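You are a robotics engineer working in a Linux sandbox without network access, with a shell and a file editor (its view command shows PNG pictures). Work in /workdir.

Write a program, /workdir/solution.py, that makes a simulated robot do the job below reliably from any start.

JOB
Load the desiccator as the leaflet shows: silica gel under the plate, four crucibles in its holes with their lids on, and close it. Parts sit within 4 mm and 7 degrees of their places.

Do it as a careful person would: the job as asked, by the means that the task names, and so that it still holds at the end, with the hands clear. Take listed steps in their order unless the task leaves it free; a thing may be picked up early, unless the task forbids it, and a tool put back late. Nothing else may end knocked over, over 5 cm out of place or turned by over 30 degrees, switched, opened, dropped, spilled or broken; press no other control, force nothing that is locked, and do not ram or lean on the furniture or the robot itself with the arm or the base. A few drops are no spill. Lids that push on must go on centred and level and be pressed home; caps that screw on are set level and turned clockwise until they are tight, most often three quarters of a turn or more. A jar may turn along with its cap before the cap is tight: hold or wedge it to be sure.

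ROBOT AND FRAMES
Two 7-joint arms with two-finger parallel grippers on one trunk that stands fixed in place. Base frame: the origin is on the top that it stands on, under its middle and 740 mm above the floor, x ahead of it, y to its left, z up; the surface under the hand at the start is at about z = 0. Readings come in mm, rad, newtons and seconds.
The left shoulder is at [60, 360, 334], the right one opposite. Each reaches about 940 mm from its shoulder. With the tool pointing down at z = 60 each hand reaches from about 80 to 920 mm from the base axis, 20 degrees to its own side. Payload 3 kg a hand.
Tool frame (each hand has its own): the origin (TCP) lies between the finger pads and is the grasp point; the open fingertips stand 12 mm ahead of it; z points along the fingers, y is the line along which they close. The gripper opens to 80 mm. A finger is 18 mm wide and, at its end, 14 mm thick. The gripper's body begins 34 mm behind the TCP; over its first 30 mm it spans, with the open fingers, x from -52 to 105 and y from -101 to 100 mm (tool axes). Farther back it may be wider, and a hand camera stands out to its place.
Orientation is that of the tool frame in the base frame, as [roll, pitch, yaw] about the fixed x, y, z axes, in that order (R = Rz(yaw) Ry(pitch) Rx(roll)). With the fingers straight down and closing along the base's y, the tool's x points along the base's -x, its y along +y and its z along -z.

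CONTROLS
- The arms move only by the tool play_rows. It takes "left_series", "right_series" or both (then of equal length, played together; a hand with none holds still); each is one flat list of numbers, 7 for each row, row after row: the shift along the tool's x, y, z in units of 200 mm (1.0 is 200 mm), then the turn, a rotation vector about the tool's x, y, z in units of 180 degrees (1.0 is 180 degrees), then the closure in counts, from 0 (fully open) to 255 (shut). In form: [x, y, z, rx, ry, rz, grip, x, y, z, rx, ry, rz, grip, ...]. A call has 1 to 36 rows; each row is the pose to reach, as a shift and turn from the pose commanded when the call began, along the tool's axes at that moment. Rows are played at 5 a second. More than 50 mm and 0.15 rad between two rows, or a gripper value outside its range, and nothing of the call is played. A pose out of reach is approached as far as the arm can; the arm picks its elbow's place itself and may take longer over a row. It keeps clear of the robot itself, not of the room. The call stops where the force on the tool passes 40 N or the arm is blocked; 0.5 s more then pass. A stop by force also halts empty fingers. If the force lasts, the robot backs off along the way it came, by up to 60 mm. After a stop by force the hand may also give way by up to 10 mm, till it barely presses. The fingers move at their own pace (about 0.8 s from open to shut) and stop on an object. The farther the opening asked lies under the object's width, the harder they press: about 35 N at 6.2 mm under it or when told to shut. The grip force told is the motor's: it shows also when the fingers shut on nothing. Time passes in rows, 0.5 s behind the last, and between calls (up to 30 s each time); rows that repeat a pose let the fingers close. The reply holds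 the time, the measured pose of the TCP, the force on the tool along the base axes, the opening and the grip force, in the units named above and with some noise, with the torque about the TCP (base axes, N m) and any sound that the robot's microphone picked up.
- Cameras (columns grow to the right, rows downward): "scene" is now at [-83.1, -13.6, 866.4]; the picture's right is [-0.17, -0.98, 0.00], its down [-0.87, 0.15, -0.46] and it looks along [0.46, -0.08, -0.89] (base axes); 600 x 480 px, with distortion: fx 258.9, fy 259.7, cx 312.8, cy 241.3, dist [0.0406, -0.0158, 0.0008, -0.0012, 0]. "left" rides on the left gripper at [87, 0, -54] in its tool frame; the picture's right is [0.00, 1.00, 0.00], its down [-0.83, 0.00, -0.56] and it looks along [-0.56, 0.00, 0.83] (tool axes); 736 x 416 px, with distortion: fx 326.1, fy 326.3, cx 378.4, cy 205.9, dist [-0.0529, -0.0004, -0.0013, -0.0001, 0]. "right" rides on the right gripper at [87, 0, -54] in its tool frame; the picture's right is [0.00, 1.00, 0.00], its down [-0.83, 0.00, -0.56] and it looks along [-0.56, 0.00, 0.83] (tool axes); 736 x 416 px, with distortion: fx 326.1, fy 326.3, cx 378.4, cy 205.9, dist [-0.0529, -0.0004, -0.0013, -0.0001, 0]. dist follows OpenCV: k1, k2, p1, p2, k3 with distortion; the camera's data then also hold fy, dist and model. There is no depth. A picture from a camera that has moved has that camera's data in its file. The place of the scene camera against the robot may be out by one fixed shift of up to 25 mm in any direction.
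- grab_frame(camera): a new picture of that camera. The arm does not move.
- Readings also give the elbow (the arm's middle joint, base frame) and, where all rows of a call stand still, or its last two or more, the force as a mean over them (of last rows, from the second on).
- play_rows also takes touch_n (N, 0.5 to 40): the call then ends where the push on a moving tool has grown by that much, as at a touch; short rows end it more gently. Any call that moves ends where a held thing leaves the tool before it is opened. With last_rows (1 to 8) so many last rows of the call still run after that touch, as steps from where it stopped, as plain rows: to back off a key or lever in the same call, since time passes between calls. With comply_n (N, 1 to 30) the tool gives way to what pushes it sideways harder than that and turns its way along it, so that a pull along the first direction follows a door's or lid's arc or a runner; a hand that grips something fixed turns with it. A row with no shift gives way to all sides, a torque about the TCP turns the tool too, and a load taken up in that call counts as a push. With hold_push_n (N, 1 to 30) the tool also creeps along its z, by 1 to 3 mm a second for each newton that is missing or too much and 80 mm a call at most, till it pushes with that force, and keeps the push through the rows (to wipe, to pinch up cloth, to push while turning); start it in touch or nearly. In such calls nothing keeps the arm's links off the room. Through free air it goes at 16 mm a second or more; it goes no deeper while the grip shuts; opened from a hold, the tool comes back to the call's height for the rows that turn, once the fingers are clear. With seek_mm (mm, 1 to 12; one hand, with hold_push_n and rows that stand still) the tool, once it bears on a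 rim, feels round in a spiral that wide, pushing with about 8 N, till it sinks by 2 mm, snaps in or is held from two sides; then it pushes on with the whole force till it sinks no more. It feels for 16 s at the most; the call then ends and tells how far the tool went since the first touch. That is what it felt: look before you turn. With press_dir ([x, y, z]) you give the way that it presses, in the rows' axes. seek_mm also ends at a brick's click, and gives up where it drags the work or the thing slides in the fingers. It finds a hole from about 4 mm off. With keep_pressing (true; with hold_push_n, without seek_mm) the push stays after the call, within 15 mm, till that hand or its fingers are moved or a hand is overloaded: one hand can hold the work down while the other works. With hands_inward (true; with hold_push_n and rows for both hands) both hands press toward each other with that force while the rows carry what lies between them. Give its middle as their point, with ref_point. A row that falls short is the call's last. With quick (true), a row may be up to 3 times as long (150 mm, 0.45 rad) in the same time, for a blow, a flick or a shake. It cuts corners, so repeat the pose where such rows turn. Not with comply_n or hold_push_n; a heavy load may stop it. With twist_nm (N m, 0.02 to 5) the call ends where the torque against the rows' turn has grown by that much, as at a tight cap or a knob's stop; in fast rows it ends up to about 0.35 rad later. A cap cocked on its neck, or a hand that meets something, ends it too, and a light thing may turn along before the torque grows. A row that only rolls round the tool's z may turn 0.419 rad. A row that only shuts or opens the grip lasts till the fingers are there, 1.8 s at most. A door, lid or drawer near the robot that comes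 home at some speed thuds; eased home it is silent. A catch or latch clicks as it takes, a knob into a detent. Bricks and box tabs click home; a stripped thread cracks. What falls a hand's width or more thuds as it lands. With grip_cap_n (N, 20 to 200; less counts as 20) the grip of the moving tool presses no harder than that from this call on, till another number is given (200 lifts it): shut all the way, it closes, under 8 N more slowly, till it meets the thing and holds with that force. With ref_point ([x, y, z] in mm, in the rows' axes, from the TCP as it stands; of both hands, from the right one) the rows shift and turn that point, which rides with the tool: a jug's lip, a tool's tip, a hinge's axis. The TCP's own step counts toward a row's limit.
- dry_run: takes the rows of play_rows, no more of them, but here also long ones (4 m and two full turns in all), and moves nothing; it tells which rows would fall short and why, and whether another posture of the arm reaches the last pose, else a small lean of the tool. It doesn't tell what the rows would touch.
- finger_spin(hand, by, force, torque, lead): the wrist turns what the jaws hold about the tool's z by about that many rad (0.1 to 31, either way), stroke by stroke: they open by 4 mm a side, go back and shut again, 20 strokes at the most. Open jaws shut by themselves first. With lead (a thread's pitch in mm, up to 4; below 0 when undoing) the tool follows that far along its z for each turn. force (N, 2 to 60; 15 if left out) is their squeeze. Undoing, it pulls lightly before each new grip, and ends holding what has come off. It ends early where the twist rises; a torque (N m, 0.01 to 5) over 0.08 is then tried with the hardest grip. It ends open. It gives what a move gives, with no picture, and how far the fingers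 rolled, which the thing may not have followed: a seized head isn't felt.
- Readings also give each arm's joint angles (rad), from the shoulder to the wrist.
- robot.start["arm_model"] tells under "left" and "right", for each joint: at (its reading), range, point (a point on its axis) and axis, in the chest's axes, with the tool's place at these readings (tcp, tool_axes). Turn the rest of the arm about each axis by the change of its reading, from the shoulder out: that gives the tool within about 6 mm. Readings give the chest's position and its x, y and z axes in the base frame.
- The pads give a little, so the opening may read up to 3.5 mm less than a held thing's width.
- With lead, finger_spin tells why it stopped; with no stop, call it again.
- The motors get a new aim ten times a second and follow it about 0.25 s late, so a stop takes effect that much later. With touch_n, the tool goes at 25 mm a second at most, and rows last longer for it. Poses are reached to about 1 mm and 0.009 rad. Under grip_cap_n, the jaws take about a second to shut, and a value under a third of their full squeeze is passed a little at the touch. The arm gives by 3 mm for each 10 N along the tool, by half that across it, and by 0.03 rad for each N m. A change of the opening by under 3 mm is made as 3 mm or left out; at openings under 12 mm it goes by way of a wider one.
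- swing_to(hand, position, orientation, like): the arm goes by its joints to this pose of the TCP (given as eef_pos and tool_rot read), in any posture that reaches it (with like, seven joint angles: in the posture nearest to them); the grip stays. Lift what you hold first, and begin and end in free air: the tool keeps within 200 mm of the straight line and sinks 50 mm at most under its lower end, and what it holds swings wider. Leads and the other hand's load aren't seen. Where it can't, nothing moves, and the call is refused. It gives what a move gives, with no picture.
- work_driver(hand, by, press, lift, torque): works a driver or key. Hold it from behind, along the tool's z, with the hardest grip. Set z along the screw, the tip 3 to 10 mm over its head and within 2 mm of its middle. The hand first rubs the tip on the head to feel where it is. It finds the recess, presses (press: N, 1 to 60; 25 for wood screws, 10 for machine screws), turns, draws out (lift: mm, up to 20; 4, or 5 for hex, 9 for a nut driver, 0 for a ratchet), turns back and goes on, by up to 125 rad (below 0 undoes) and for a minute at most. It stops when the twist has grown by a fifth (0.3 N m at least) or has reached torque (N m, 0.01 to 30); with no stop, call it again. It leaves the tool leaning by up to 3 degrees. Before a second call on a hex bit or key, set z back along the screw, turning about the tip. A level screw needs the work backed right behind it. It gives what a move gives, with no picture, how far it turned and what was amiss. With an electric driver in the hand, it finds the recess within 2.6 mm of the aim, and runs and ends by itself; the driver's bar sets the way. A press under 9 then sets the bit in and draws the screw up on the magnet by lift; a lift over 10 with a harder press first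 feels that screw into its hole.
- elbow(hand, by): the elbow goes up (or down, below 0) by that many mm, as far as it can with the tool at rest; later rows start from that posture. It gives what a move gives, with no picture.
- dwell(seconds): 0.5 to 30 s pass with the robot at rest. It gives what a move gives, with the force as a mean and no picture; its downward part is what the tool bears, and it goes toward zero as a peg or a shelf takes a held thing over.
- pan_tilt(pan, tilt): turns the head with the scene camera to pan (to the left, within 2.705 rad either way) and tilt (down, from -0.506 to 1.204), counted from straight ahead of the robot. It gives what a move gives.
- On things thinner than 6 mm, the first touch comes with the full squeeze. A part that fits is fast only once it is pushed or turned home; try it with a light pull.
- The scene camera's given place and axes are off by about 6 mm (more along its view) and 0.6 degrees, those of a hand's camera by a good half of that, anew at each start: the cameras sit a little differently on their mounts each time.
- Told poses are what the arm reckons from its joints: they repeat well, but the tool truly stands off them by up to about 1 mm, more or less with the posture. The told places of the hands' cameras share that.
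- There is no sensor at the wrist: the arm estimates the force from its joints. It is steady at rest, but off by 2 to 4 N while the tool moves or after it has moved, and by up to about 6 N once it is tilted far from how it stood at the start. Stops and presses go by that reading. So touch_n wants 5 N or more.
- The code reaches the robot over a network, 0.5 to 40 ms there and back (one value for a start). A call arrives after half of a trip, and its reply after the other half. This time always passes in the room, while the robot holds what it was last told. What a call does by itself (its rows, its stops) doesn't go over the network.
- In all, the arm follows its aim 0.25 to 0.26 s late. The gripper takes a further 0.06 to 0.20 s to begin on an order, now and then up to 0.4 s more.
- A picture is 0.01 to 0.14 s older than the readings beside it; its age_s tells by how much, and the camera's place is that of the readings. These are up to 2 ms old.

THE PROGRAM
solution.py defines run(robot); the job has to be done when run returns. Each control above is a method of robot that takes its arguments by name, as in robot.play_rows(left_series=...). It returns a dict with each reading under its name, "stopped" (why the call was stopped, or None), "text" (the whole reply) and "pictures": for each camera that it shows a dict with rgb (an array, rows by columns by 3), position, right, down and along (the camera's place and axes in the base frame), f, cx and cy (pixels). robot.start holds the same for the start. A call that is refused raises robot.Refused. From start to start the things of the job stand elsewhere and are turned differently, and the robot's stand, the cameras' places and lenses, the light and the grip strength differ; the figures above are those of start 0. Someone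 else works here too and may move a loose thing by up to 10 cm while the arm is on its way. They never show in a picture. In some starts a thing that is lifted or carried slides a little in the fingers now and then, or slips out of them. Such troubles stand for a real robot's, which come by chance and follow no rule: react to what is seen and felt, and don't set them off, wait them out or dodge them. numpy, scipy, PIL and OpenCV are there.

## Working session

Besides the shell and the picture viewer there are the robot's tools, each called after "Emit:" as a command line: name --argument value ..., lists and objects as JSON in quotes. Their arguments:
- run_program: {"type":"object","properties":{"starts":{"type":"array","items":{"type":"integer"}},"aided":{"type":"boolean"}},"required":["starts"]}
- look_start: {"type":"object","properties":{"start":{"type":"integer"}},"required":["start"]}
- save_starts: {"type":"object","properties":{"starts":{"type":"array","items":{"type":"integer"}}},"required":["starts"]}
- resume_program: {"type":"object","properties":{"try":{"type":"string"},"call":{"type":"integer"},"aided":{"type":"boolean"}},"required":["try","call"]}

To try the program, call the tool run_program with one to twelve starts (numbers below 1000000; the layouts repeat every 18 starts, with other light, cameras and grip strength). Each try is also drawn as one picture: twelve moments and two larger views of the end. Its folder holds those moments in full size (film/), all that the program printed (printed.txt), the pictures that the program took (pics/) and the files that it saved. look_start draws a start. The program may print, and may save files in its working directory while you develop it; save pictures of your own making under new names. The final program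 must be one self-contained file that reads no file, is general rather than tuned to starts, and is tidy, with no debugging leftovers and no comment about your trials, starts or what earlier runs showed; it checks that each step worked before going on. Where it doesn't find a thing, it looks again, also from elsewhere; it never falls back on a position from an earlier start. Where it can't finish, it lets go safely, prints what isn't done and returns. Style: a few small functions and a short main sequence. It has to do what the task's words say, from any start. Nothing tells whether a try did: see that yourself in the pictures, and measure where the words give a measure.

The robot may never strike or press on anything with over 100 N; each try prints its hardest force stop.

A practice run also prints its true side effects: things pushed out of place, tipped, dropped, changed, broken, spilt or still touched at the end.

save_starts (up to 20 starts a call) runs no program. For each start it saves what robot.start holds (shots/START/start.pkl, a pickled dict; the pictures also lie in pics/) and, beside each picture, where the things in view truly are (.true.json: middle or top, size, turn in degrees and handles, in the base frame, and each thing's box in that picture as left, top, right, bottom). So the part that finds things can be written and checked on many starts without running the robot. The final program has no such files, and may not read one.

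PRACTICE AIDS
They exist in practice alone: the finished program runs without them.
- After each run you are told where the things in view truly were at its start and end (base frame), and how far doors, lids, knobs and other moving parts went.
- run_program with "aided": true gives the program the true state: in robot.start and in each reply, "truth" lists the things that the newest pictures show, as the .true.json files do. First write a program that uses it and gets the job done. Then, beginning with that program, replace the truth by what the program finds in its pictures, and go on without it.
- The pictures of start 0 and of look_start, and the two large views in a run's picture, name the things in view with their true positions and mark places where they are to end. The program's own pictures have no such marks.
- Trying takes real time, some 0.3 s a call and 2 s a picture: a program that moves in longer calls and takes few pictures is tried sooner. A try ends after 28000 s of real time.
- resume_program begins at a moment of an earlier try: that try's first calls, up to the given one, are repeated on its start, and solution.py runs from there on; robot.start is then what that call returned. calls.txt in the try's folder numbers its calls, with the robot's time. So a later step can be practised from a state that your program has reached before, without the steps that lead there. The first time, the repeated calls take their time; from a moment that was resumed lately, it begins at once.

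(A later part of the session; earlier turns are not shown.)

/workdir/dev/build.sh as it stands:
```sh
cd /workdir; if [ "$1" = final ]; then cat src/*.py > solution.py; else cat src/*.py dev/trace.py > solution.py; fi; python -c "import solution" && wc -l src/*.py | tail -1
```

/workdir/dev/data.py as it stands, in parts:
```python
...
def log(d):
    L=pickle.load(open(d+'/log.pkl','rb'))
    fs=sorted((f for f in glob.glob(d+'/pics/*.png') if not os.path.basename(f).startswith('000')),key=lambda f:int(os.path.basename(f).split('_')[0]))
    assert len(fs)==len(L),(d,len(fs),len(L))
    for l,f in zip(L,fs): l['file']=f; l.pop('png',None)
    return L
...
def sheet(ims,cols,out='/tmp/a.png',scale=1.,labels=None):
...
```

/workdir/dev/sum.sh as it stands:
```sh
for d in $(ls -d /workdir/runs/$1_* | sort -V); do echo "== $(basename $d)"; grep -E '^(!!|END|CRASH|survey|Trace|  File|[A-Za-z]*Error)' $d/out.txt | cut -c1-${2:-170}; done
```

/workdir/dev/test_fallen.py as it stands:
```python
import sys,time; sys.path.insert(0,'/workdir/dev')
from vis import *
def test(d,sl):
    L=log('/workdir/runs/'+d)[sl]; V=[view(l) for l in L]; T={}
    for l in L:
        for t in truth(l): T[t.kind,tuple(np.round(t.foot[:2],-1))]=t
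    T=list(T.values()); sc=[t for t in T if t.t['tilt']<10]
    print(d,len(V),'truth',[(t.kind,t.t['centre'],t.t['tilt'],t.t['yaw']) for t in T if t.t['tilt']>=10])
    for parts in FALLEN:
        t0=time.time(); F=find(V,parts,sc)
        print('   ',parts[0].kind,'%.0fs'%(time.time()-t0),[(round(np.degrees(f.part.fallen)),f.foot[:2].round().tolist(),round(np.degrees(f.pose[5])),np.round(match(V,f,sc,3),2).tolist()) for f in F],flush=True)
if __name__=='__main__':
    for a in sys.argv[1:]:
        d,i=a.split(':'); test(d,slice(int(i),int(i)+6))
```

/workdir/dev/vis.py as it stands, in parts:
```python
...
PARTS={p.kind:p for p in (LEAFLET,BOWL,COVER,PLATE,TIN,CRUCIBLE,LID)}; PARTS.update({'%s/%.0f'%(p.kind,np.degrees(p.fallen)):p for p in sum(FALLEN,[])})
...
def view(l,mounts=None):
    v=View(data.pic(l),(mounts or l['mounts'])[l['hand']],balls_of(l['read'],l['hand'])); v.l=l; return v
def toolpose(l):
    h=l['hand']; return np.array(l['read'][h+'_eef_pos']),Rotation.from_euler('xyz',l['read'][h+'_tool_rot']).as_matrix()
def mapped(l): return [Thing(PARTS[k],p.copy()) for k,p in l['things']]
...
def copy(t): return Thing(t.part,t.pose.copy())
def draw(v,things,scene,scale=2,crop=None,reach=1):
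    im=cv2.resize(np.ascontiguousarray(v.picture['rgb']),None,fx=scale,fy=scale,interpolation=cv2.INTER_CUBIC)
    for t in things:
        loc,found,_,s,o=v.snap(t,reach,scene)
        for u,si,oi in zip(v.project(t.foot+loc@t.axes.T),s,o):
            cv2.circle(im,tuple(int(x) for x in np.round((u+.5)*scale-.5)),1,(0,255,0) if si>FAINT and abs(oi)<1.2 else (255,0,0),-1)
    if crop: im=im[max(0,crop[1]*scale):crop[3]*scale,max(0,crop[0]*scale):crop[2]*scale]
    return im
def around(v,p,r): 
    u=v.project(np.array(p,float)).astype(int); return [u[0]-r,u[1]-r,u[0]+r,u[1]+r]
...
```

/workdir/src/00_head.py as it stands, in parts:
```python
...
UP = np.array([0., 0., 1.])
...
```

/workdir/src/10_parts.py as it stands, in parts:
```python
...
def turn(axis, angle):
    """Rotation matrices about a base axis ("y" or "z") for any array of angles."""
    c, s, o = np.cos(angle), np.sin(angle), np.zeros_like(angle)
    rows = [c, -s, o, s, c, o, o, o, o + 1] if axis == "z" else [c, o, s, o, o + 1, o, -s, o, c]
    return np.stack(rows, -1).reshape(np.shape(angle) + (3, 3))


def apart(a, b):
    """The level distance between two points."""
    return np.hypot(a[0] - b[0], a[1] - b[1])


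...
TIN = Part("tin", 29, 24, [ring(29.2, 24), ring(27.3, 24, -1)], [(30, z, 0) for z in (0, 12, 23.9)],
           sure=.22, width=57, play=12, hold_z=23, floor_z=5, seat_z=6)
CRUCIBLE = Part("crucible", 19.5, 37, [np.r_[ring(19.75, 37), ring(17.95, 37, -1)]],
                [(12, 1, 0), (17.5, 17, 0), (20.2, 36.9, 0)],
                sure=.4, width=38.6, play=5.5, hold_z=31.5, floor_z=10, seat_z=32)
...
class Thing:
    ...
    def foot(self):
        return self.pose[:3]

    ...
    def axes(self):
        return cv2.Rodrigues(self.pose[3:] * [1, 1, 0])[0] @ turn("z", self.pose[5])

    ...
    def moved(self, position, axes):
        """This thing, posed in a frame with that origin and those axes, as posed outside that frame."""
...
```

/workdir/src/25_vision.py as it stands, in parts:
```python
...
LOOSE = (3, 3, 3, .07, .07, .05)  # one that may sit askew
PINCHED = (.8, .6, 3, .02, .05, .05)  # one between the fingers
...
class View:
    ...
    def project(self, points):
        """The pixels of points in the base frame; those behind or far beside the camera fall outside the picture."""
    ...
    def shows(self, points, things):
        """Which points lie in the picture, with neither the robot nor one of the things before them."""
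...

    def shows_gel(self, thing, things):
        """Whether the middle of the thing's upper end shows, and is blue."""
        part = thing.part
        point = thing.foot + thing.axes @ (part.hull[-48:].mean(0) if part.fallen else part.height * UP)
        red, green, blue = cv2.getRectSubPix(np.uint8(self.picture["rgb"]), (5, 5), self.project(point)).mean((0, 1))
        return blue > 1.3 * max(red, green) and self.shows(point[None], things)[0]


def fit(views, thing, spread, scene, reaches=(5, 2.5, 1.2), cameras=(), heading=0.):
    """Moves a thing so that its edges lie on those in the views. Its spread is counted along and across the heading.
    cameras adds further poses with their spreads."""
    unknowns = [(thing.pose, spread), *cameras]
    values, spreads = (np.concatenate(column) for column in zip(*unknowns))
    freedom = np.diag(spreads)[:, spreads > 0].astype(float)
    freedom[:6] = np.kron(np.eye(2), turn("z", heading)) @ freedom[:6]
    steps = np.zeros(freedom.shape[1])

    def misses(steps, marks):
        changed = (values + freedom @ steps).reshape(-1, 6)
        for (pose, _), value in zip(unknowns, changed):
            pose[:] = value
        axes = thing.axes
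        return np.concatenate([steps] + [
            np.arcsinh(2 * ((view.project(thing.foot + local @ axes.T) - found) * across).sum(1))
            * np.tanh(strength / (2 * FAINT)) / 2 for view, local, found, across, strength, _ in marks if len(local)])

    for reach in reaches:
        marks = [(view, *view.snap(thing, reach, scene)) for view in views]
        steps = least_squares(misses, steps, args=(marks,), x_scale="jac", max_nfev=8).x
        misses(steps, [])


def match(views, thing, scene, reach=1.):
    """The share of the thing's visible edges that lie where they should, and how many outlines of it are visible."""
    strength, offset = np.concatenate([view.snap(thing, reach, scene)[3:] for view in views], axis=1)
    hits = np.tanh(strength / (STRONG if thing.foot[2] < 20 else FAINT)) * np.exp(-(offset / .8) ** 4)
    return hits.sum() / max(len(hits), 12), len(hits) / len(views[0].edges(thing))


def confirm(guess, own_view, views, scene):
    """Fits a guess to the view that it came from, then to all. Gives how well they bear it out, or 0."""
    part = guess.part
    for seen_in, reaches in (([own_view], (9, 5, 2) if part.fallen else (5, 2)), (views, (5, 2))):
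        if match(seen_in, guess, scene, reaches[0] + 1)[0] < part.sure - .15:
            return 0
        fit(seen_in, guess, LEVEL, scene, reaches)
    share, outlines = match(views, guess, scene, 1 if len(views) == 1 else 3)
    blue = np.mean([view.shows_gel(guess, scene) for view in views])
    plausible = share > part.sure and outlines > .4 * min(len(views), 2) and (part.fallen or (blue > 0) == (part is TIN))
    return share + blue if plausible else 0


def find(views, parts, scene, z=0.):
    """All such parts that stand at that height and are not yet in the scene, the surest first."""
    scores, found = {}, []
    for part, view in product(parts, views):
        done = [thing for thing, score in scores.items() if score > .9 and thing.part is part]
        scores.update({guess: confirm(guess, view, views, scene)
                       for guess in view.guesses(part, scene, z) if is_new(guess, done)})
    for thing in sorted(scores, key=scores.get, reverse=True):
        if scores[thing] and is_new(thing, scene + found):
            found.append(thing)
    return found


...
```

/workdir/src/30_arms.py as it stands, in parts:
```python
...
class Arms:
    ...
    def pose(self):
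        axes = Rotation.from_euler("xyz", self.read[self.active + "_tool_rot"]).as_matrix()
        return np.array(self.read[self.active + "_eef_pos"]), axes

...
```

View /tmp/a.png

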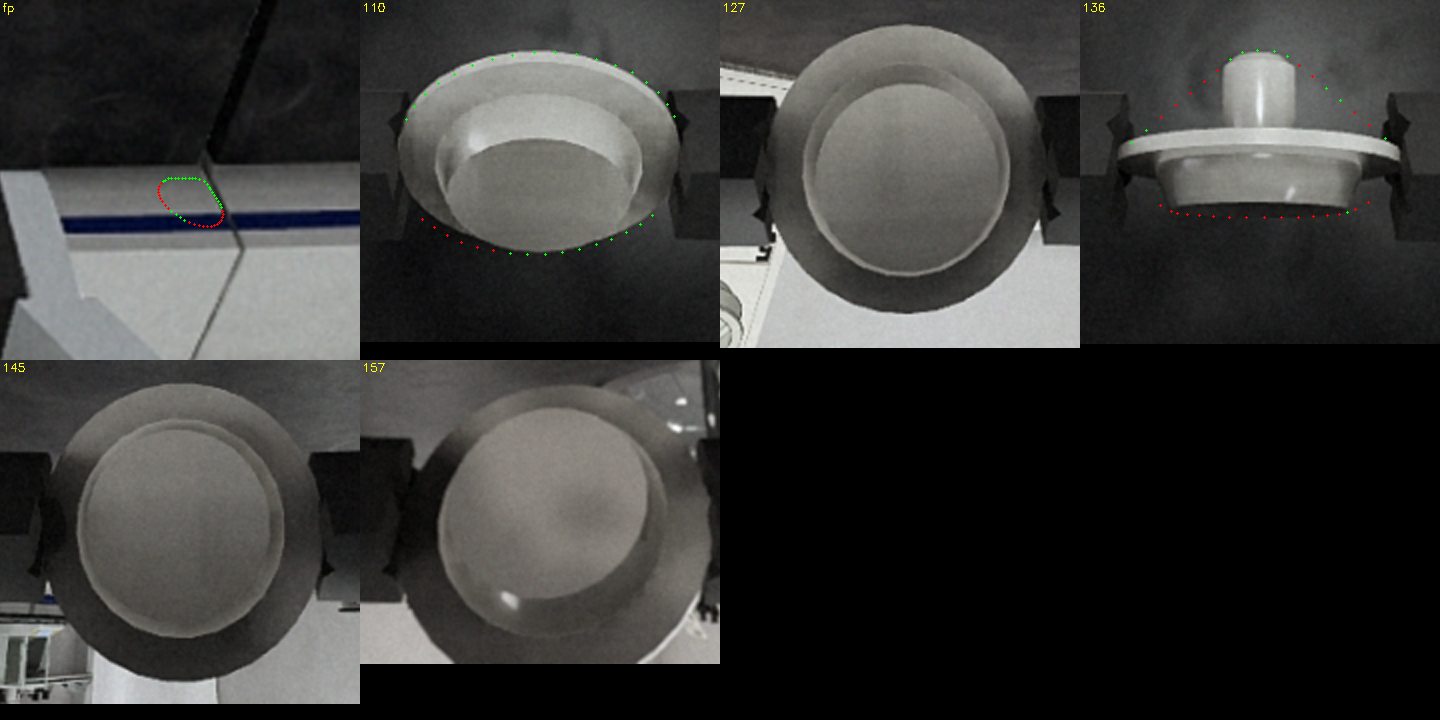

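```bash
cd /workdir && python - <<'E'
p='src/25_vision.py'; s=open(p).read()
old=s[s.index("    def shows_gel("):s.index("def fit(")]
new='''    def shows_gel(self, thing, things):
        """Whether the middle of the thing's open end shows, and is blue."""
        part = thing.part
        axis = thing.axes @ turn("y", part.fallen)[:, 2]
        point = thing.foot + (part.hold_z * UP + TIN.height / 2 * axis if part.fallen else part.height * axis)
        red, green, blue = cv2.getRectSubPix(np.uint8(self.picture["rgb"]), (5, 5), self.project(point)).mean((0, 1))
        return blue > 1.3 * max(red, green) and (self.position - point) @ axis > 0 and self.shows(point[None], things)[0]


'''
s=s.replace(old,new)
old=s[s.index("    plausible = share"):s.index("def find(views")]
new='''    enough = share > part.sure and outlines > (.75 if part.fallen else .4) * min(len(views), 2)
    return share + blue if enough and (part.fallen or (blue > 0) == (part is TIN)) else 0


'''
s=s.replace(old,new)
open(p,'w').write(s)
E
python dev/test_fallen.py 023_start5:16 023_start11:20 023_start14:20 025_start7:0 025_start7:15 025_start7:33 | cut -c1-250| grep -v '\[\]$'; grep -n "tin/90" -B1 runs/025_start7/out.txt | cut -c1-80
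```

```text
023_start5 6 truth [('tin', [404.0, 410.0, 29.0], 90, -1.0), ('crucible', [240.0, 29.0, 15.0], 76, 66.0)]
    tin 2s [(90, [400.0, 408.0], 269, [0.61, 3.06])]
    crucible 3s [(76, [240.0, 26.0], 270, [0.61, 3.52])]
023_start11 6 truth [('tin', [274.0, 409.0, 29.0], 90, -179.0), ('crucible', [260.0, 221.0, 15.0], 76, -32.0)]
    tin 2s [(90, [274.0, 409.0], 270, [0.79, 2.03])]
    crucible 3s [(76, [261.0, 223.0], 47, [0.76, 4.0])]
023_start14 6 truth [('tin', [485.0, 279.0, 29.0], 90, -40.0), ('crucible', [265.0, 200.0, 15.0], 76, 81.0), ('lid', [581.0, 91.0, 12.0], 138, -125.0)]
    tin 2s [(90, [484.0, 279.0], 230, [0.77, 4.0])]
    crucible 3s [(76, [268.0, 200.0], -1, [0.79, 4.0])]
    lid 4s [(138, [580.0, 94.0], 291, [0.8, 5.69])]
025_start7 6 truth [('tin', [225.0, -12.0, 29.0], 90, -28.0), ('crucible', [599.0, -335.0, 15.0], 76, -59.0), ('lid', [185.0, -194.0, 16.0], 24, 13.0), ('lid', [312.0, -47.0, 12.0], 138, -158.0)]
    tin 3s [(90, [225.0, -9.0], 60, [0.71, 3.56])]
    crucible 4s [(76, [601.0, -337.0], 270, [0.86, 3.96])]
    lid 4s [(138, [311.0, -45.0], -14, [0.68, 3.56]), (138, [191.0, -197.0], -37, [0.56, 3.21])]
025_start7 6 truth [('tin', [199.0, 17.0, 29.0], 90, 0.0), ('crucible', [599.0, -335.0, 15.0], 76, -59.0), ('lid', [185.0, -194.0, 16.0], 24, 13.0), ('lid', [312.0, -47.0, 12.0], 138, -158.0)]
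    tin 2s [(90, [199.0, 16.0], 272, [0.65, 2.91])]
    crucible 4s [(76, [601.0, -337.0], 270, [0.88, 4.0])]
    lid 5s [(138, [311.0, -45.0], 344, [0.66, 3.56]), (138, [191.0, -197.0], 321, [0.56, 3.25])]
5-survey t495 12 pic 20 call 96 ti(225,-8) FALLEN90 yaw 240 cr(601,-336) FALLEN7
6:pick tin/90 [224.9 -10.8   0. ] l lean 27 w56.6 t533
--
11-survey t648 12 pic 38 call 188 ti(198,16) FALLEN90 yaw 272 cr(601,-336) FALLE
12:pick tin/90 [199.3  16.7   0. ] l lean 27 w56.6 t678
```

```bash
cd /workdir && bash dev/build.sh && python dev/test_survey.py 019 021 022 2>&1 | cut -c1-260
```

```text
 1129 total
019_start0 12 maxerr 2.1 leaflet [3.56 0.98 0.  ] 360.6 ev 1.02 evb 1.29 t 11
019_start1 12 maxerr 1.6 leaflet [0.8  2.04 0.  ] 0.2 ev 1.26 evb 1.62 t 12
019_start2 12 maxerr 1.2 leaflet [ 0.27 -0.94  0.  ] -0.6 ev 0.85 evb 1.77 t 10
019_start3 12 maxerr 1.2 leaflet [1.65 0.19 0.  ] 360.3 ev 1.58 evb 1.33 t 11
019_start4 12 maxerr 4.7 leaflet [ 1.59 -2.47  0.  ] 0.0 ev 1.23 evb 1.56 t 12
019_start5 12 maxerr 1.5 leaflet [2.46 0.29 0.  ] 360.1 ev 1.24 evb 1.63 t 12
021_start5 12 maxerr 1.5 leaflet [2.32 0.25 0.  ] 360.1 ev 1.24 evb 1.63 t 12
021_start6 12 maxerr 1.9 leaflet [ 3.21 -0.65  0.  ] 359.8 ev 1.38 evb 1.65 t 11
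021_start7 12 maxerr 2.4 leaflet [3.71 1.9  0.  ] 359.5 ev 1.14 evb 1.89 t 12
021_start8 12 maxerr 1.1 leaflet [2.38 0.35 0.  ] 359.5 ev 1.38 evb 1.17 t 12
021_start9 12 maxerr 4.3 leaflet [2.23 1.05 0.  ] 0.2 ev 1.51 evb 1.63 t 12
021_start10 12 maxerr 2.5 leaflet [-0.55 -0.83  0.  ] 0.3 ev 1.40 evb 1.52 t 13
022_start5 12 maxerr 1.6 leaflet [2.4  0.28 0.  ] 360.0 ev 1.27 evb 1.64 t 12
022_start7 12 maxerr 2.6 leaflet [3.69 2.1  0.  ] 359.6 ev 1.16 evb 1.92 t 12
022_start11 12 maxerr 1.2 leaflet [2.79 0.14 0.  ] 360.5 ev 1.13 evb 1.55 t 14
022_start14 12 maxerr 1.3 leaflet [2.75 0.99 0.  ] 359.8 ev 1.08 evb 1.63 t 12
```

Emit:
run_program --starts '[11,12,13,14,15,16,17,36]' --aided true

```text
start 11: the program ran to its end; ended at 456 s after 340 calls; force stops 0; side effects: none; picture: runs/026_start11/film.png
truly, at the start (base frame, mm): glass desiccator middle [345.0, -96.0, 46.0], turned 83.0 degrees; silica gel tin middle [100.0, 142.0, 12.0], turned 41.0 degrees; porcelain plate middle [429.0, 123.0, 24.0], turned 95.0 degrees; crucible middle [543.0, -52.0, 19.0], turned -83.0 degrees; crucible lid middle [168.0, -150.0, 12.0], turned 164.0 degrees; crucible middle [361.0, 258.0, 19.0], turned -60.0 degrees; crucible lid middle [283.0, -314.0, 12.0], turned 126.0 degrees; crucible middle [524.0, 310.0, 19.0], turned -97.0 degrees; crucible lid middle [237.0, -509.0, 12.0], turned -2.0 degrees; crucible middle [264.0, 74.0, 19.0], turned 102.0 degrees; crucible lid middle [208.0, -356.0, 12.0], turned 104.0 degrees; desiccator lid middle [455.0, -322.0, 38.0], turned 90.0 degrees; leaflet middle [702.0, -81.0, 133.0], turned -91.0 degrees
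truly, at the end (base frame, mm): glass desiccator middle [345.0, -96.0, 46.0], turned 83.0 degrees; porcelain plate middle [345.0, -95.0, 66.0], turned -1.0 degrees; crucible lid middle [378.0, -128.0, 75.0], turned -91.0 degrees; crucible lid middle [378.0, -63.0, 75.0], turned -39.0 degrees; crucible middle [312.0, -128.0, 50.0], turned 142.0 degrees; crucible lid middle [311.0, -128.0, 75.0], turned -77.0 degrees; crucible middle [313.0, -61.0, 51.0], turned 86.0 degrees; crucible lid middle [313.0, -61.0, 75.0], turned -93.0 degrees; desiccator lid middle [345.0, -95.0, 130.0], turned 90.0 degrees
The desiccator is loaded and closed.

start 12: the program ran to its end; ended at 573 s after 401 calls; force stops 0; side effects: none; picture: runs/026_start12/film.png
truly, at the start (base frame, mm): glass desiccator middle [346.0, -177.0, 46.0], turned 89.0 degrees; silica gel tin middle [162.0, -122.0, 12.0], turned -89.0 degrees; porcelain plate middle [488.0, 23.0, 24.0], turned 90.0 degrees; crucible middle [213.0, 18.0, 19.0], turned 24.0 degrees; crucible middle [337.0, -26.0, 19.0], turned 45.0 degrees; crucible lid middle [471.0, -592.0, 12.0], turned 176.0 degrees; crucible middle [165.0, 214.0, 19.0], turned 67.0 degrees; crucible lid middle [315.0, -482.0, 12.0], turned -119.0 degrees; crucible middle [579.0, 146.0, 19.0], turned 171.0 degrees; crucible lid middle [226.0, -321.0, 12.0], turned 8.0 degrees; desiccator lid middle [457.0, -385.0, 38.0], turned 177.0 degrees; leaflet middle [713.0, -124.0, 133.0], turned -92.0 degrees
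truly, at the end (base frame, mm): glass desiccator middle [347.0, -177.0, 46.0], turned 89.0 degrees; porcelain plate middle [348.0, -176.0, 66.0], turned 0.0 degrees; crucible middle [381.0, -143.0, 50.0], turned 158.0 degrees; crucible lid middle [316.0, -210.0, 75.0], turned -56.0 degrees; crucible lid middle [382.0, -211.0, 75.0], turned 163.0 degrees; crucible lid middle [316.0, -144.0, 75.0], turned -45.0 degrees; crucible lid middle [381.0, -143.0, 75.0], turned 52.0 degrees; desiccator lid middle [347.0, -177.0, 130.0], turned 162.0 degrees
The desiccator is loaded and closed.

start 13: the program ran to its end; ended at 431 s after 314 calls; force stops 0; side effects: none; picture: runs/026_start13/film.png
truly, at the start (base frame, mm): glass desiccator middle [390.0, -39.0, 46.0], turned 94.0 degrees; silica gel tin middle [352.0, 331.0, 12.0], turned 19.0 degrees; porcelain plate middle [468.0, 185.0, 24.0], turned 106.0 degrees; crucible middle [268.0, 209.0, 19.0], turned 100.0 degrees; crucible lid middle [372.0, -455.0, 12.0], turned 20.0 degrees; crucible middle [92.0, 92.0, 19.0], turned 122.0 degrees; crucible lid middle [256.0, -210.0, 12.0], turned -48.0 degrees; crucible middle [472.0, 328.0, 19.0], turned 112.0 degrees; crucible lid middle [183.0, -22.0, 12.0], turned -9.0 degrees; crucible middle [369.0, 436.0, 19.0], turned -33.0 degrees; crucible lid middle [162.0, -274.0, 12.0], turned -28.0 degrees; desiccator lid middle [419.0, -253.0, 38.0], turned -89.0 degrees; leaflet middle [706.0, 69.0, 133.0], turned -96.0 degrees
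truly, at the end (base frame, mm): glass desiccator middle [389.0, -40.0, 46.0], turned 92.0 degrees; porcelain plate middle [388.0, -42.0, 66.0], turned -1.0 degrees; crucible lid middle [423.0, -9.0, 75.0], turned 138.0 degrees; crucible middle [354.0, -75.0, 51.0], turned -41.0 degrees; crucible lid middle [356.0, -8.0, 75.0], turned -78.0 degrees; crucible lid middle [421.0, -78.0, 75.0], turned 78.0 degrees; crucible middle [356.0, -8.0, 51.0], turned 27.0 degrees; crucible lid middle [354.0, -74.0, 75.0], turned 150.0 degrees; desiccator lid middle [390.0, -40.0, 130.0], turned -89.0 degrees
The desiccator is loaded and closed.

start 14: the program ran to its end; ended at 512 s after 370 calls; force stops 0; side effects: none; picture: runs/026_start14/film.png
truly, at the start (base frame, mm): glass desiccator middle [370.0, -154.0, 46.0], turned 5.0 degrees; silica gel tin middle [141.0, 63.0, 12.0], turned -46.0 degrees; porcelain plate middle [468.0, 117.0, 24.0], turned 127.0 degrees; crucible middle [505.0, 322.0, 19.0], turned -126.0 degrees; crucible middle [203.0, -39.0, 19.0], turned 69.0 degrees; crucible lid middle [190.0, -136.0, 12.0], turned 99.0 degrees; crucible middle [230.0, 142.0, 19.0], turned -153.0 degrees; crucible lid middle [158.0, -230.0, 12.0], turned -64.0 degrees; crucible middle [262.0, 39.0, 19.0], turned -34.0 degrees; crucible lid middle [257.0, -511.0, 12.0], turned -90.0 degrees; desiccator lid middle [410.0, -406.0, 38.0], turned 93.0 degrees; leaflet middle [697.0, -116.0, 133.0], turned -91.0 degrees
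truly, at the end (base frame, mm): glass desiccator middle [370.0, -153.0, 46.0], turned 4.0 degrees; porcelain plate middle [370.0, -153.0, 66.0], turned -1.0 degrees; crucible middle [404.0, -121.0, 50.0], turned 6.0 degrees; crucible lid middle [335.0, -183.0, 75.0], turned 115.0 degrees; crucible lid middle [403.0, -187.0, 75.0], turned -157.0 degrees; crucible lid middle [404.0, -121.0, 75.0], turned -51.0 degrees; crucible lid middle [338.0, -119.0, 75.0], turned 164.0 degrees; desiccator lid middle [370.0, -153.0, 130.0], turned -147.0 degrees
The desiccator is loaded and closed.

start 15: the program ran to its end; ended at 564 s after 390 calls; force stops 0; side effects: none; picture: runs/026_start15/film.png
truly, at the start (base frame, mm): glass desiccator middle [285.0, -141.0, 46.0], turned 91.0 degrees; silica gel tin middle [101.0, -50.0, 12.0], turned -52.0 degrees; porcelain plate middle [379.0, 54.0, 24.0], turned 93.0 degrees; crucible middle [251.0, 135.0, 19.0], turned -114.0 degrees; crucible lid middle [125.0, -148.0, 12.0], turned -136.0 degrees; crucible middle [600.0, 167.0, 19.0], turned 48.0 degrees; crucible lid middle [303.0, -547.0, 12.0], turned 118.0 degrees; crucible middle [338.0, 281.0, 19.0], turned -19.0 degrees; crucible lid middle [216.0, -335.0, 12.0], turned 97.0 degrees; crucible middle [132.0, 120.0, 19.0], turned 36.0 degrees; desiccator lid middle [391.0, -375.0, 38.0], turned 75.0 degrees; leaflet middle [644.0, -144.0, 133.0], turned -87.0 degrees
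truly, at the end (base frame, mm): glass desiccator middle [285.0, -141.0, 46.0], turned 91.0 degrees; porcelain plate middle [284.0, -143.0, 66.0], turned 0.0 degrees; crucible lid middle [317.0, -176.0, 75.0], turned 27.0 degrees; crucible lid middle [317.0, -111.0, 75.0], turned -49.0 degrees; crucible middle [318.0, -110.0, 51.0], turned 41.0 degrees; crucible lid middle [252.0, -110.0, 75.0], turned -155.0 degrees; crucible lid middle [251.0, -176.0, 75.0], turned -160.0 degrees; desiccator lid middle [285.0, -141.0, 130.0], turned -165.0 degrees
The desiccator is loaded and closed.

start 16: the program ran to its end; ended at 500 s after 371 calls; force stops 0; side effects: none; picture: runs/026_start16/film.png
truly, at the start (base frame, mm): glass desiccator middle [333.0, -101.0, 46.0], turned 94.0 degrees; silica gel tin middle [117.0, -51.0, 12.0], turned -99.0 degrees; porcelain plate middle [527.0, 242.0, 24.0], turned 40.0 degrees; crucible middle [557.0, -152.0, 19.0], turned -94.0 degrees; crucible lid middle [299.0, 45.0, 12.0], turned -163.0 degrees; crucible middle [176.0, 218.0, 19.0], turned -143.0 degrees; crucible lid middle [143.0, -225.0, 12.0], turned 94.0 degrees; crucible middle [414.0, 59.0, 19.0], turned -20.0 degrees; crucible lid middle [186.0, -146.0, 12.0], turned -17.0 degrees; crucible middle [330.0, 188.0, 19.0], turned 66.0 degrees; crucible lid middle [509.0, -547.0, 12.0], turned 8.0 degrees; desiccator lid middle [448.0, -331.0, 38.0], turned 96.0 degrees; leaflet middle [706.0, -202.0, 133.0], turned -90.0 degrees
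truly, at the end (base frame, mm): glass desiccator middle [333.0, -101.0, 46.0], turned 94.0 degrees; porcelain plate middle [331.0, -102.0, 66.0], turned -95.0 degrees; crucible lid middle [301.0, -66.0, 75.0], turned -73.0 degrees; crucible lid middle [368.0, -71.0, 75.0], turned 45.0 degrees; crucible lid middle [295.0, -132.0, 75.0], turned 53.0 degrees; crucible middle [367.0, -71.0, 50.0], turned 123.0 degrees; crucible lid middle [363.0, -137.0, 75.0], turned -33.0 degrees; desiccator lid middle [333.0, -101.0, 130.0], turned 96.0 degrees
The desiccator is loaded and closed.

start 17: the program ran to its end; ended at 446 s after 321 calls; force stops 0; side effects: none; picture: runs/026_start17/film.png
truly, at the start (base frame, mm): glass desiccator middle [358.0, -78.0, 46.0], turned -13.0 degrees; silica gel tin middle [148.0, 134.0, 12.0], turned -87.0 degrees; porcelain plate middle [500.0, 209.0, 24.0], turned -92.0 degrees; crucible middle [350.0, 434.0, 19.0], turned 79.0 degrees; crucible lid middle [85.0, -210.0, 12.0], turned 30.0 degrees; crucible middle [315.0, 353.0, 19.0], turned -3.0 degrees; crucible lid middle [525.0, -55.0, 12.0], turned -51.0 degrees; crucible middle [194.0, 274.0, 19.0], turned 164.0 degrees; crucible lid middle [135.0, -119.0, 12.0], turned -87.0 degrees; crucible middle [588.0, 379.0, 19.0], turned 139.0 degrees; crucible lid middle [348.0, -467.0, 12.0], turned -148.0 degrees; desiccator lid middle [555.0, -445.0, 38.0], turned -180.0 degrees; leaflet middle [706.0, 26.0, 133.0], turned -94.0 degrees
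truly, at the end (base frame, mm): glass desiccator middle [358.0, -78.0, 46.0], turned -13.0 degrees; silica gel tin middle [359.0, -78.0, 18.0], turned -88.0 degrees; porcelain plate middle [360.0, -78.0, 66.0], turned 180.0 degrees; crucible middle [327.0, -44.0, 51.0], turned 141.0 degrees; crucible lid middle [328.0, -110.0, 75.0], turned -133.0 degrees; crucible middle [393.0, -111.0, 51.0], turned 13.0 degrees; crucible lid middle [393.0, -45.0, 75.0], turned -38.0 degrees; crucible middle [326.0, -111.0, 51.0], turned 93.0 degrees; crucible lid middle [393.0, -112.0, 75.0], turned -115.0 degrees; crucible middle [393.0, -45.0, 50.0], turned -158.0 degrees; crucible lid middle [326.0, -45.0, 75.0], turned -150.0 degrees; desiccator lid middle [358.0, -77.0, 130.0], turned 180.0 degrees
The desiccator is loaded and closed.

start 36: the program ran to its end; ended at 491 s after 353 calls; force stops 0; side effects: none; picture: runs/026_start36/film.png
truly, at the start (base frame, mm): glass desiccator middle [354.0, -130.0, 46.0], turned 90.0 degrees; silica gel tin middle [500.0, -183.0, 12.0], turned -169.0 degrees; porcelain plate middle [409.0, 69.0, 24.0], turned 16.0 degrees; crucible middle [465.0, 332.0, 19.0], turned -85.0 degrees; crucible lid middle [98.0, -243.0, 12.0], turned -106.0 degrees; crucible middle [182.0, -22.0, 19.0], turned 146.0 degrees; crucible lid middle [181.0, -153.0, 12.0], turned 132.0 degrees; crucible middle [696.0, 93.0, 19.0], turned -38.0 degrees; crucible lid middle [417.0, -547.0, 12.0], turned 61.0 degrees; crucible middle [390.0, 217.0, 19.0], turned 111.0 degrees; desiccator lid middle [401.0, -343.0, 38.0], turned 82.0 degrees; leaflet middle [694.0, -199.0, 133.0], turned -93.0 degrees
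truly, at the end (base frame, mm): glass desiccator middle [354.0, -130.0, 46.0], turned 90.0 degrees; porcelain plate middle [355.0, -131.0, 66.0], turned -90.0 degrees; crucible lid middle [322.0, -164.0, 75.0], turned -29.0 degrees; crucible lid middle [388.0, -164.0, 75.0], turned -122.0 degrees; crucible lid middle [388.0, -97.0, 75.0], turned 150.0 degrees; crucible middle [321.0, -98.0, 51.0], turned 142.0 degrees; crucible lid middle [322.0, -98.0, 75.0], turned 128.0 degrees; desiccator lid middle [355.0, -130.0, 130.0], turned 82.0 degrees
The desiccator is loaded and closed.
```

```bash
cd /workdir; bash dev/sum.sh 026 220
```

```text
== 026_start11
survey t60 12 pic 11 call 49  []
END placed 11 t456 real 466 cpu 27 {'play_rows': 202, 'swing_to': 159, 'dry_run': 4, 'pic': 46} pics 68
== 026_start12
survey t65 12 pic 11 call 50  []
!! no sits 0 tin [-0.1 -6.6  0. ] tilt 0 true [ 0. -6.] 0 pic 16
!! centred [-0.7  2.6  6. ]
END placed 11 t573 real 581 cpu 38 {'play_rows': 277, 'swing_to': 182, 'dry_run': 5, 'pic': 55} pics 77
== 026_start13
survey t61 12 pic 11 call 49  []
END placed 11 t430 real 457 cpu 33 {'play_rows': 196, 'swing_to': 151, 'dry_run': 3, 'pic': 46} pics 65
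== 026_start14
survey t61 12 pic 11 call 49  []
!! Refused it found no way there; nothing moved load/put_in/reach/call [140.2  62.5 146.2] t89 pic 13 call 61
!! Refused it found no way there; nothing moved load/put_in/reach/call [140.2  62.5 146.2] t89 pic 13 call 62
!! close_in crucible [292.9 -28.8   0. ] None pic 33
!! close_in crucible [301.7 -44.5   0. ] None pic 34
!! BAD sits 5 crucible [0. 0. 0.] tilt 0 true [ 2.6 -2.3] 8 pic 41
!! BAD sits 9 lid [0.2 0.4 0. ] tilt 0 true [-2.  3.] 5 pic 66
END placed 11 t512 real 517 cpu 33 {'play_rows': 245, 'swing_to': 169, 'dry_run': 4, 'pic': 49} pics 74
== 026_start15
survey t66 12 pic 11 call 51  []
END placed 11 t564 real 594 cpu 45 {'play_rows': 242, 'swing_to': 213, 'dry_run': 4, 'pic': 60} pics 74
== 026_start16
survey t61 12 pic 11 call 49  []
!! close_in plate [561.4 212.5   0. ] None pic 17
!! Lost a part slipped out of the fingers load/fetch/pick:plate/call [561.1 212.3 144.1] t128 pic 19 call 91
survey t154 12 pic 25 call 116  []
END placed 11 t500 real 512 cpu 44 {'play_rows': 221, 'swing_to': 165, 'dry_run': 5, 'pic': 53} pics 78
== 026_start17
survey t62 12 pic 11 call 49  []
END placed 11 t446 real 469 cpu 29 {'play_rows': 203, 'swing_to': 153, 'dry_run': 4, 'pic': 53} pics 65
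== 026_start36
survey t59 12 pic 11 call 49  []
END placed 11 t491 real 511 cpu 41 {'play_rows': 223, 'swing_to': 164, 'dry_run': 4, 'pic': 48} pics 71
```

```bash
cd /workdir && sed -n '/sits 1/,$p' runs/026_start14/out.txt | cut -c1-160; python - <<'E'
import sys; sys.path.insert(0,'/workdir/dev')
from vis import *
L=log('/workdir/runs/026_start14'); ims=[];lab=[]
for i in range(38,48):
    l=L[i]; print(i,l['tag'],l['hand'],toolpose(l)[0],[(t['centre'],t['tilt']) for t in l['truth'] if t['name']=='crucible' and t['centre'][2]>30], [(t['centre'],t['yaw']) for t in l['truth'] if t['name']=='porcelain plate'])
for i in (40,41,42,66):
    l=L[i]; v=view(l); M=mapped(l); b=[t for t in M if t.kind=='bowl'][0]
    ims.append(draw(v,[t for t in M if t.foot[2]>20],M,3,list(np.maximum(around(v,b.foot+60*UP,115),0)))); lab.append(i)
sheet(ims,2,'/tmp/a.png',1,lab)
E
```

```text
   sits 1 plate [-0.   0.9  0. ] tilt 0 true [0. 1.] 0 pic 19
pick crucible [231.3 142.4   0. ] r lean -0 w38.5 t145
   lower crucible dz 0.1  held [-0.4 -0.5 35.2] [0.4 0.4] (array([ 0.8,  0.5, -0.4]), 0)
   sits 2 crucible [ 0. -0.  0.] tilt 0 true [ 0.1 -0.5] 0 pic 23
pick crucible [505.3 320.6   0. ] l lean -0 w38.2 t178
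   lower crucible dz 0.8  held [-0.3 -0.7 34.2] [0.4 1.4] (array([ 1. ,  0.5, -0.6]), 1)
   sits 3 crucible [-0.1 -0.1  0. ] tilt 0 true [-0.  -0.4] 0 pic 27
pick crucible [202.6 -40.6   0. ] l lean -0 w38.2 t209
   lower crucible dz 0.4  held [-0.1 -0.4 34.5] [ 1.5 -0.5] (array([ 0.8, -1. , -0. ]), 0)
   sits 4 crucible [ 0.1 -0.1  0. ] tilt 0 true [0.1 0.7] 0 pic 31
!! close_in crucible [292.9 -28.8   0. ] None pic 33
!! close_in crucible [301.7 -44.5   0. ] None pic 34
pick crucible [301.5 -45.    0. ] l lean -30 w38.0 t262
   lower crucible dz 0.4  held [-15.2   0.   30.2] [29.1  0.8] (array([ 1.6, -0.8,  1. ]), 1)
pick crucible [397.8  39.8   0. ] l lean -0 w37.8 t285
   lower crucible dz 0.6  held [-0.3 -1.  34.7] [1.7 2.8] (array([0.9, 1.1, 1.1]), 6)
!! BAD sits 5 crucible [0. 0. 0.] tilt 0 true [ 2.6 -2.3] 8 pic 41
pick lid [ 189.7 -136.5    0. ] l lean -0 w10.8 t315
   lower lid dz -0.3  held [ 0.4  0.6 24.8] [3.5 0.3] (array([ 0.2,  0.6, -0.1]), 0)
   sits 6 lid [0.4 0.7 0. ] tilt 0 true [0. 0.] 1 pic 48
pick lid [ 157.5 -230.3    0. ] l lean -0 w10.8 t349
   lower lid dz 0.3  held [ 0.   0.3 24.4] [ 1.3 -0.1] (array([ 0.4, -0.1,  0.5]), 0)
   sits 7 lid [-0.3  0.1  0. ] tilt 0 true [0. 0.] 0 pic 52
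pick lid [ 256.2 -511.3    0. ] r lean -30 w10.8 t377
   lower lid dz 1.6 touch held [-12.5  -0.4  21.4] [28.4 -0.4] (array([ 0.8, -1.6, -1.5]), 0)
pick lid [399.5  38.3   0. ] l lean 0 w11.0 t406
   lower lid dz -0.0  held [ 0.2 -0.2 24.2] [ 1.9 -0.4] (array([ 0.4, -0.1,  0.2]), 0)
   sits 8 lid [0.2 0.3 0. ] tilt 0 true [0. 0.] 0 pic 59
pick lid [ 188.9 -438.2    0. ] r lean -45 w11.0 t435
   lower lid dz 1.2 touch held [-21.6  -0.1  23.2] [38.9 -0. ] (array([ 0.1,  0. , -1. ]), 1)
pick lid [400.5  38.6   0. ] l lean -0 w11.0 t464
   lower lid dz 0.9  held [ 0.8  0.3 24.8] [ 2.1 -0.2] (array([0.7, 0.9, 1.2]), 0)
!! BAD sits 9 lid [0.2 0.4 0. ] tilt 0 true [-2.  3.] 5 pic 66
pick cover [ 408.6 -405.8    0. ] r lean 0 w33.8 t497
   lower cover dz -0.1  held [-0.7 -0.7 70.4] [-0.2  0.1] (array([-0.3, -0.3,  0.6]), 0)
   sits 10 cover [-0.2  0.2  0. ] tilt 0 true [0. 0.] 0 pic 73
END placed 11 t512 real 517 cpu 33 {'play_rows': 245, 'swing_to': 169, 'dry_run': 4, 'pic': 49} pics 74
38 load/fetch/pick:crucible/close_in:crucible left [399.7  40.7 154.9] [([405.0, -121.0, 50.0], 1), ([338.0, -118.0, 51.0], 0), ([402.0, -187.0, 50.0], 1)] [([370.0, -153.0, 66.0], -2.0)]
39 load/fetch/pick:crucible/close_in:crucible left [398.1  40.5  65.4] [([405.0, -121.0, 50.0], 1), ([338.0, -118.0, 51.0], 0), ([402.0, -187.0, 50.0], 1)] [([370.0, -153.0, 66.0], -2.0)]
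40 load/put_in/look_in left [ 369.9 -153.1  235.1] [([405.0, -121.0, 50.0], 1), ([338.0, -118.0, 51.0], 0), ([402.0, -187.0, 50.0], 1), ([371.0, -153.0, 220.0], 6)] [([370.0, -153.0, 66.0], -2.0)]
41 load/sits:crucible/look_in left [ 370.4 -152.9  235. ] [([404.0, -121.0, 50.0], 1), ([338.0, -119.0, 50.0], 0), ([403.0, -187.0, 50.0], 1), ([337.0, -186.0, 52.0], 8)] [([370.0, -153.0, 66.0], -1.0)]
42 load/sits:crucible/look_in left [ 370.4 -152.9  235. ] [([404.0, -121.0, 50.0], 1), ([338.0, -119.0, 50.0], 0), ([403.0, -187.0, 50.0], 1), ([337.0, -186.0, 52.0], 8)] [([370.0, -153.0, 66.0], -1.0)]
43 load/sits:crucible/look_in left [ 370.4 -152.9  235. ] [([404.0, -121.0, 50.0], 1), ([338.0, -119.0, 50.0], 0), ([403.0, -187.0, 50.0], 1), ([337.0, -186.0, 52.0], 8)] [([370.0, -153.0, 66.0], -1.0)]
44 load/sits:crucible/look_in left [ 370.4 -152.9  235. ] [([404.0, -121.0, 50.0], 1), ([338.0, -119.0, 50.0], 0), ([403.0, -187.0, 50.0], 1), ([337.0, -186.0, 52.0], 8)] [([370.0, -153.0, 66.0], -1.0)]
45 load/fetch/pick:lid/close_in:lid left [ 190.5 -135.7  143.6] [([404.0, -121.0, 50.0], 1), ([338.0, -119.0, 50.0], 0), ([403.0, -187.0, 50.0], 1), ([337.0, -186.0, 52.0], 8)] [([370.0, -153.0, 66.0], -1.0)]
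46 load/fetch/pick:lid/close_in:lid left [ 189.4 -136.4   52.3] [([404.0, -121.0, 50.0], 1), ([338.0, -119.0, 50.0], 0), ([403.0, -187.0, 50.0], 1), ([337.0, -186.0, 52.0], 8)] [([370.0, -153.0, 66.0], -1.0)]
47 load/put_in/look_in left [ 369.9 -152.8  234.9] [([404.0, -121.0, 50.0], 1), ([338.0, -119.0, 50.0], 0), ([403.0, -187.0, 50.0], 1), ([337.0, -186.0, 52.0], 8)] [([370.0, -153.0, 66.0], -1.0)]
```

View /tmp/a.png

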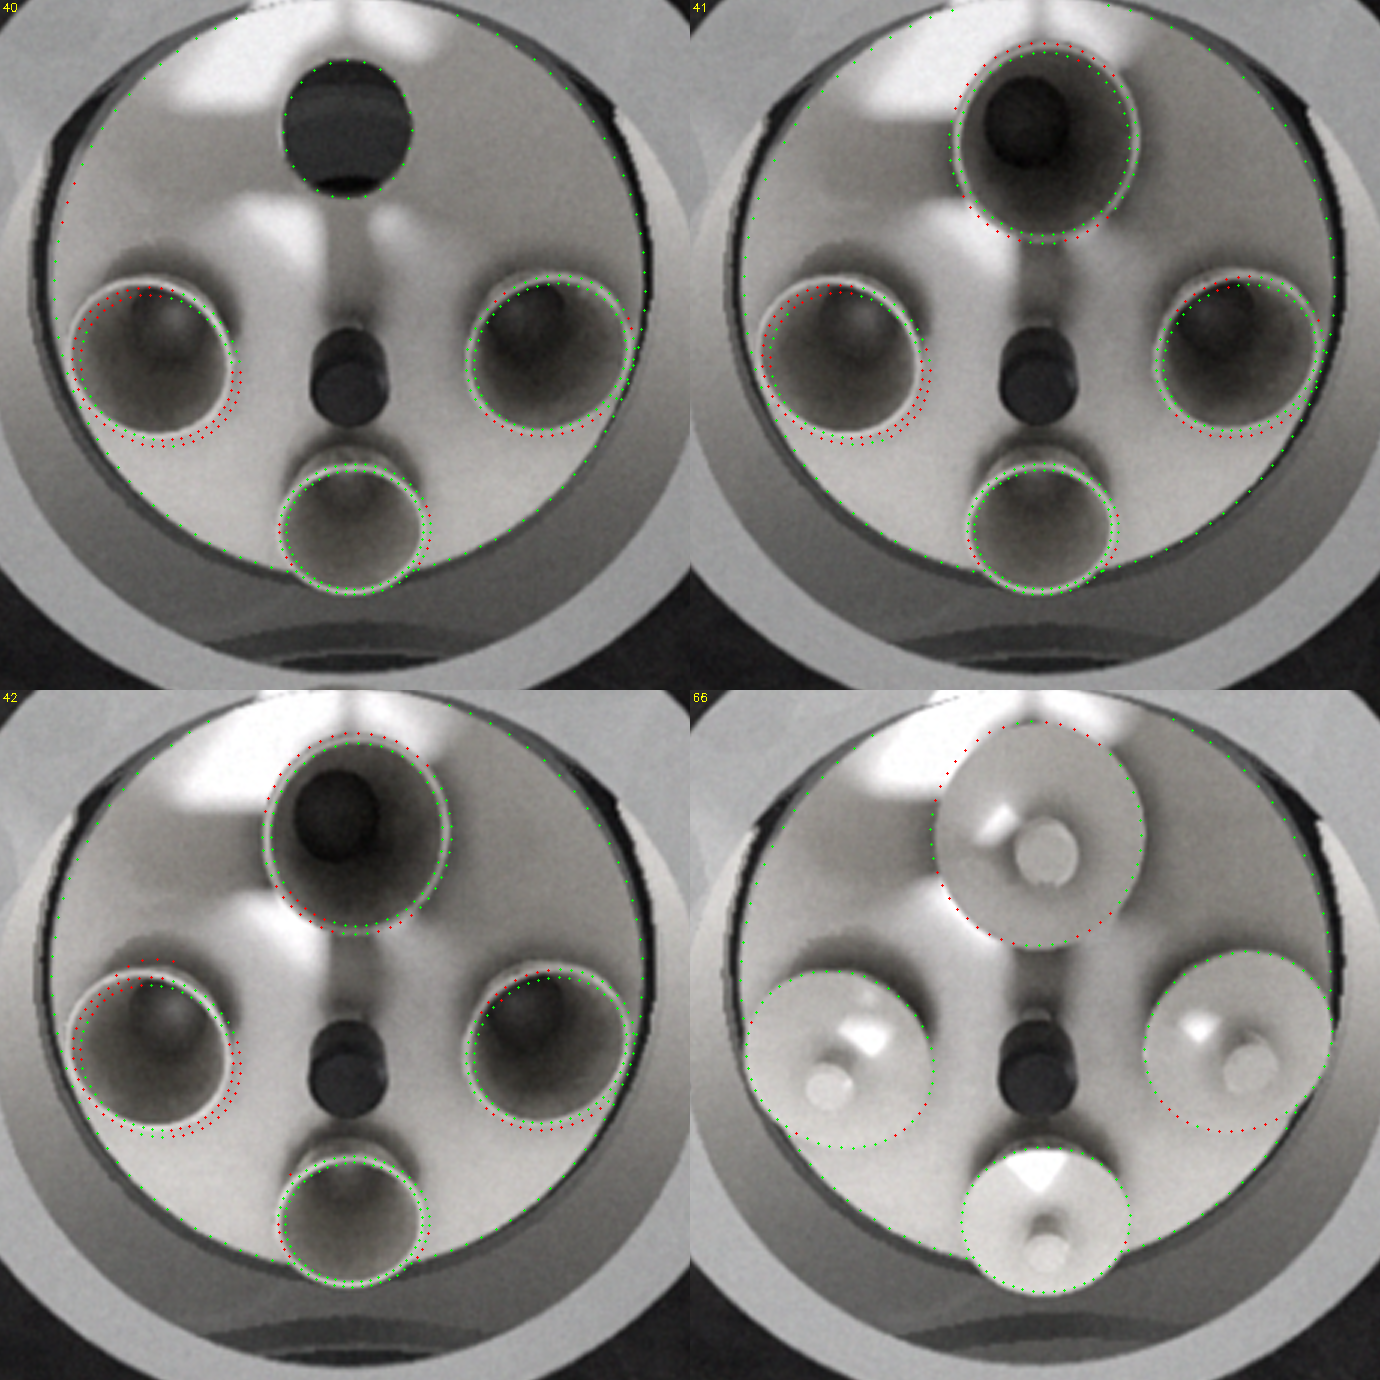

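```bash
cd /workdir && python - <<'E'
import sys; sys.path.insert(0,'/workdir/dev')
from vis import *
L=log('/workdir/runs/026_start14'); ims=[];lab=[]
for i in (37,38,39): print(i,[(t['centre'],t['tilt']) for t in L[i]['truth'] if t['name']=='crucible' and t['centre'][2]<30])
for i in (22,26,30,40):
    l=L[i]; v=view(l); p,ax=toolpose(l); h=Thing(CRUCIBLE,l['held'][1].copy()).moved(p,ax)
    for sp in (PINCHED,(.8,2,3,.07,.05,.05),(1,4,3,.15,.1,.05)):
        g=copy(h); fit([v],g,sp,[],heading=np.arctan2(-ax[0,1],ax[1,1])); print(i,sp,np.degrees(g.axes[:,2]@ax)[:2],(g.foot-p)@ax,np.round(match([v],g,[]),2))
    ims.append(draw(v,[g],[],3,around(v,p,100))); lab.append(i)
sheet(ims,2,'/tmp/a.png',1,lab)
for i,l in enumerate(L):
    if 40<i<66 and 'look_in' in l['tag']:
        v=view(l); M=mapped(l); t=min((t for t in M if t.kind=='crucible'),key=lambda t:apart(t.foot,(337,-186)))
        sc=[m for m in M if m is not t]+([Thing(PARTS[l['held'][0]],l['held'][1]).moved(*toolpose(l))] if l['held'] else [])
        r=v.position-t.foot-37*UP; out=[]
        for sp in (LOOSE,(5,5,3,.2,.2,.05)):
            g=copy(t); fit([v],g,sp,sc); out.append((np.degrees(g.pose[3:5]).round(1).tolist(),round(g.foot[2],1),np.round(match([v],g,sc),2).tolist()))
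        print(i,'alpha %.0f'%np.degrees(np.arctan2(np.hypot(*r[:2]),r[2])),out)
E
```

```text
37 []
38 [([398.0, 41.0, 19.0], 0)]
39 [([398.0, 41.0, 19.0], 0)]
22 (0.8, 0.6, 3, 0.02, 0.05, 0.05) [0.39 0.45] [-0.33 -0.5  35.18] [0.87 0.74]
22 (0.8, 2, 3, 0.07, 0.05, 0.05) [0.39 0.35] [-0.33 -0.42 35.19] [0.87 0.74]
22 (1, 4, 3, 0.15, 0.1, 0.05) [0.41 0.34] [-0.37 -0.41 35.21] [0.87 0.74]
26 (0.8, 0.6, 3, 0.02, 0.05, 0.05) [0.39 1.36] [-0.27 -0.71 34.15] [0.63 0.77]
26 (0.8, 2, 3, 0.07, 0.05, 0.05) [0.47 1.77] [-0.2  -1.04 34.01] [0.65 0.77]
26 (1, 4, 3, 0.15, 0.1, 0.05) [0.37 1.8 ] [ 0.04 -1.07 33.89] [0.65 0.77]
30 (0.8, 0.6, 3, 0.02, 0.05, 0.05) [ 1.52 -0.46] [-0.2  -0.37 34.61] [0.81 0.76]
30 (0.8, 2, 3, 0.07, 0.05, 0.05) [ 1.43 -0.73] [ 0.09 -0.3  34.47] [0.8  0.76]
30 (1, 4, 3, 0.15, 0.1, 0.05) [ 1.52 -0.63] [-0.14 -0.31 34.58] [0.8  0.76]
40 (0.8, 0.6, 3, 0.02, 0.05, 0.05) [1.61 2.67] [-0.17 -0.82 34.69] [0.58 0.73]
40 (0.8, 2, 3, 0.07, 0.05, 0.05) [2.22 5.94] [ 0.22 -3.56 33.66] [0.64 0.78]
40 (1, 4, 3, 0.15, 0.1, 0.05) [2.41 6.62] [ 0.4  -4.2  33.29] [0.68 0.78]
41 alpha 9 [([-0.7, -2.9], np.float64(32.6), [0.64, 1.0]), ([-2.8, -6.0], np.float64(33.6), [0.65, 1.0])]
42 alpha 9 [([-0.6, -2.8], np.float64(32.8), [0.65, 1.0]), ([-3.5, -6.3], np.float64(33.9), [0.65, 1.0])]
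43 alpha 9 [([-1.0, -2.7], np.float64(32.7), [0.64, 1.0]), ([-3.5, -5.7], np.float64(33.7), [0.64, 1.0])]
44 alpha 9 [([-0.8, -2.8], np.float64(32.7), [0.64, 1.0]), ([-3.0, -6.0], np.float64(33.6), [0.65, 1.0])]
47 alpha 24 [([-4.5, -3.5], np.float64(31.7), [0.97, 1.0]), ([-5.3, -4.1], np.float64(32.7), [0.97, 1.0])]
48 alpha 24 [([-4.7, -3.3], np.float64(31.4), [0.97, 1.0]), ([-5.5, -3.9], np.float64(32.3), [0.96, 1.0])]
51 alpha 31 [([-4.0, -2.9], np.float64(32.0), [0.92, 1.0]), ([-5.9, -4.3], np.float64(32.1), [0.94, 1.0])]
52 alpha 30 [([-4.0, -2.8], np.float64(32.6), [0.94, 1.0]), ([-5.9, -3.8], np.float64(32.6), [0.96, 1.0])]
58 alpha 23 [([-4.7, -2.5], np.float64(35.1), [0.94, 1.0]), ([-6.5, -3.7], np.float64(34.4), [0.94, 1.0])]
59 alpha 23 [([-4.4, -3.1], np.float64(35.1), [0.96, 1.0]), ([-5.9, -4.4], np.float64(34.3), [0.96, 1.0])]
65 alpha 9 [([-0.7, -2.1], np.float64(32.4), [0.66, 1.0]), ([-2.7, -4.3], np.float64(33.0), [0.65, 1.0])]
```

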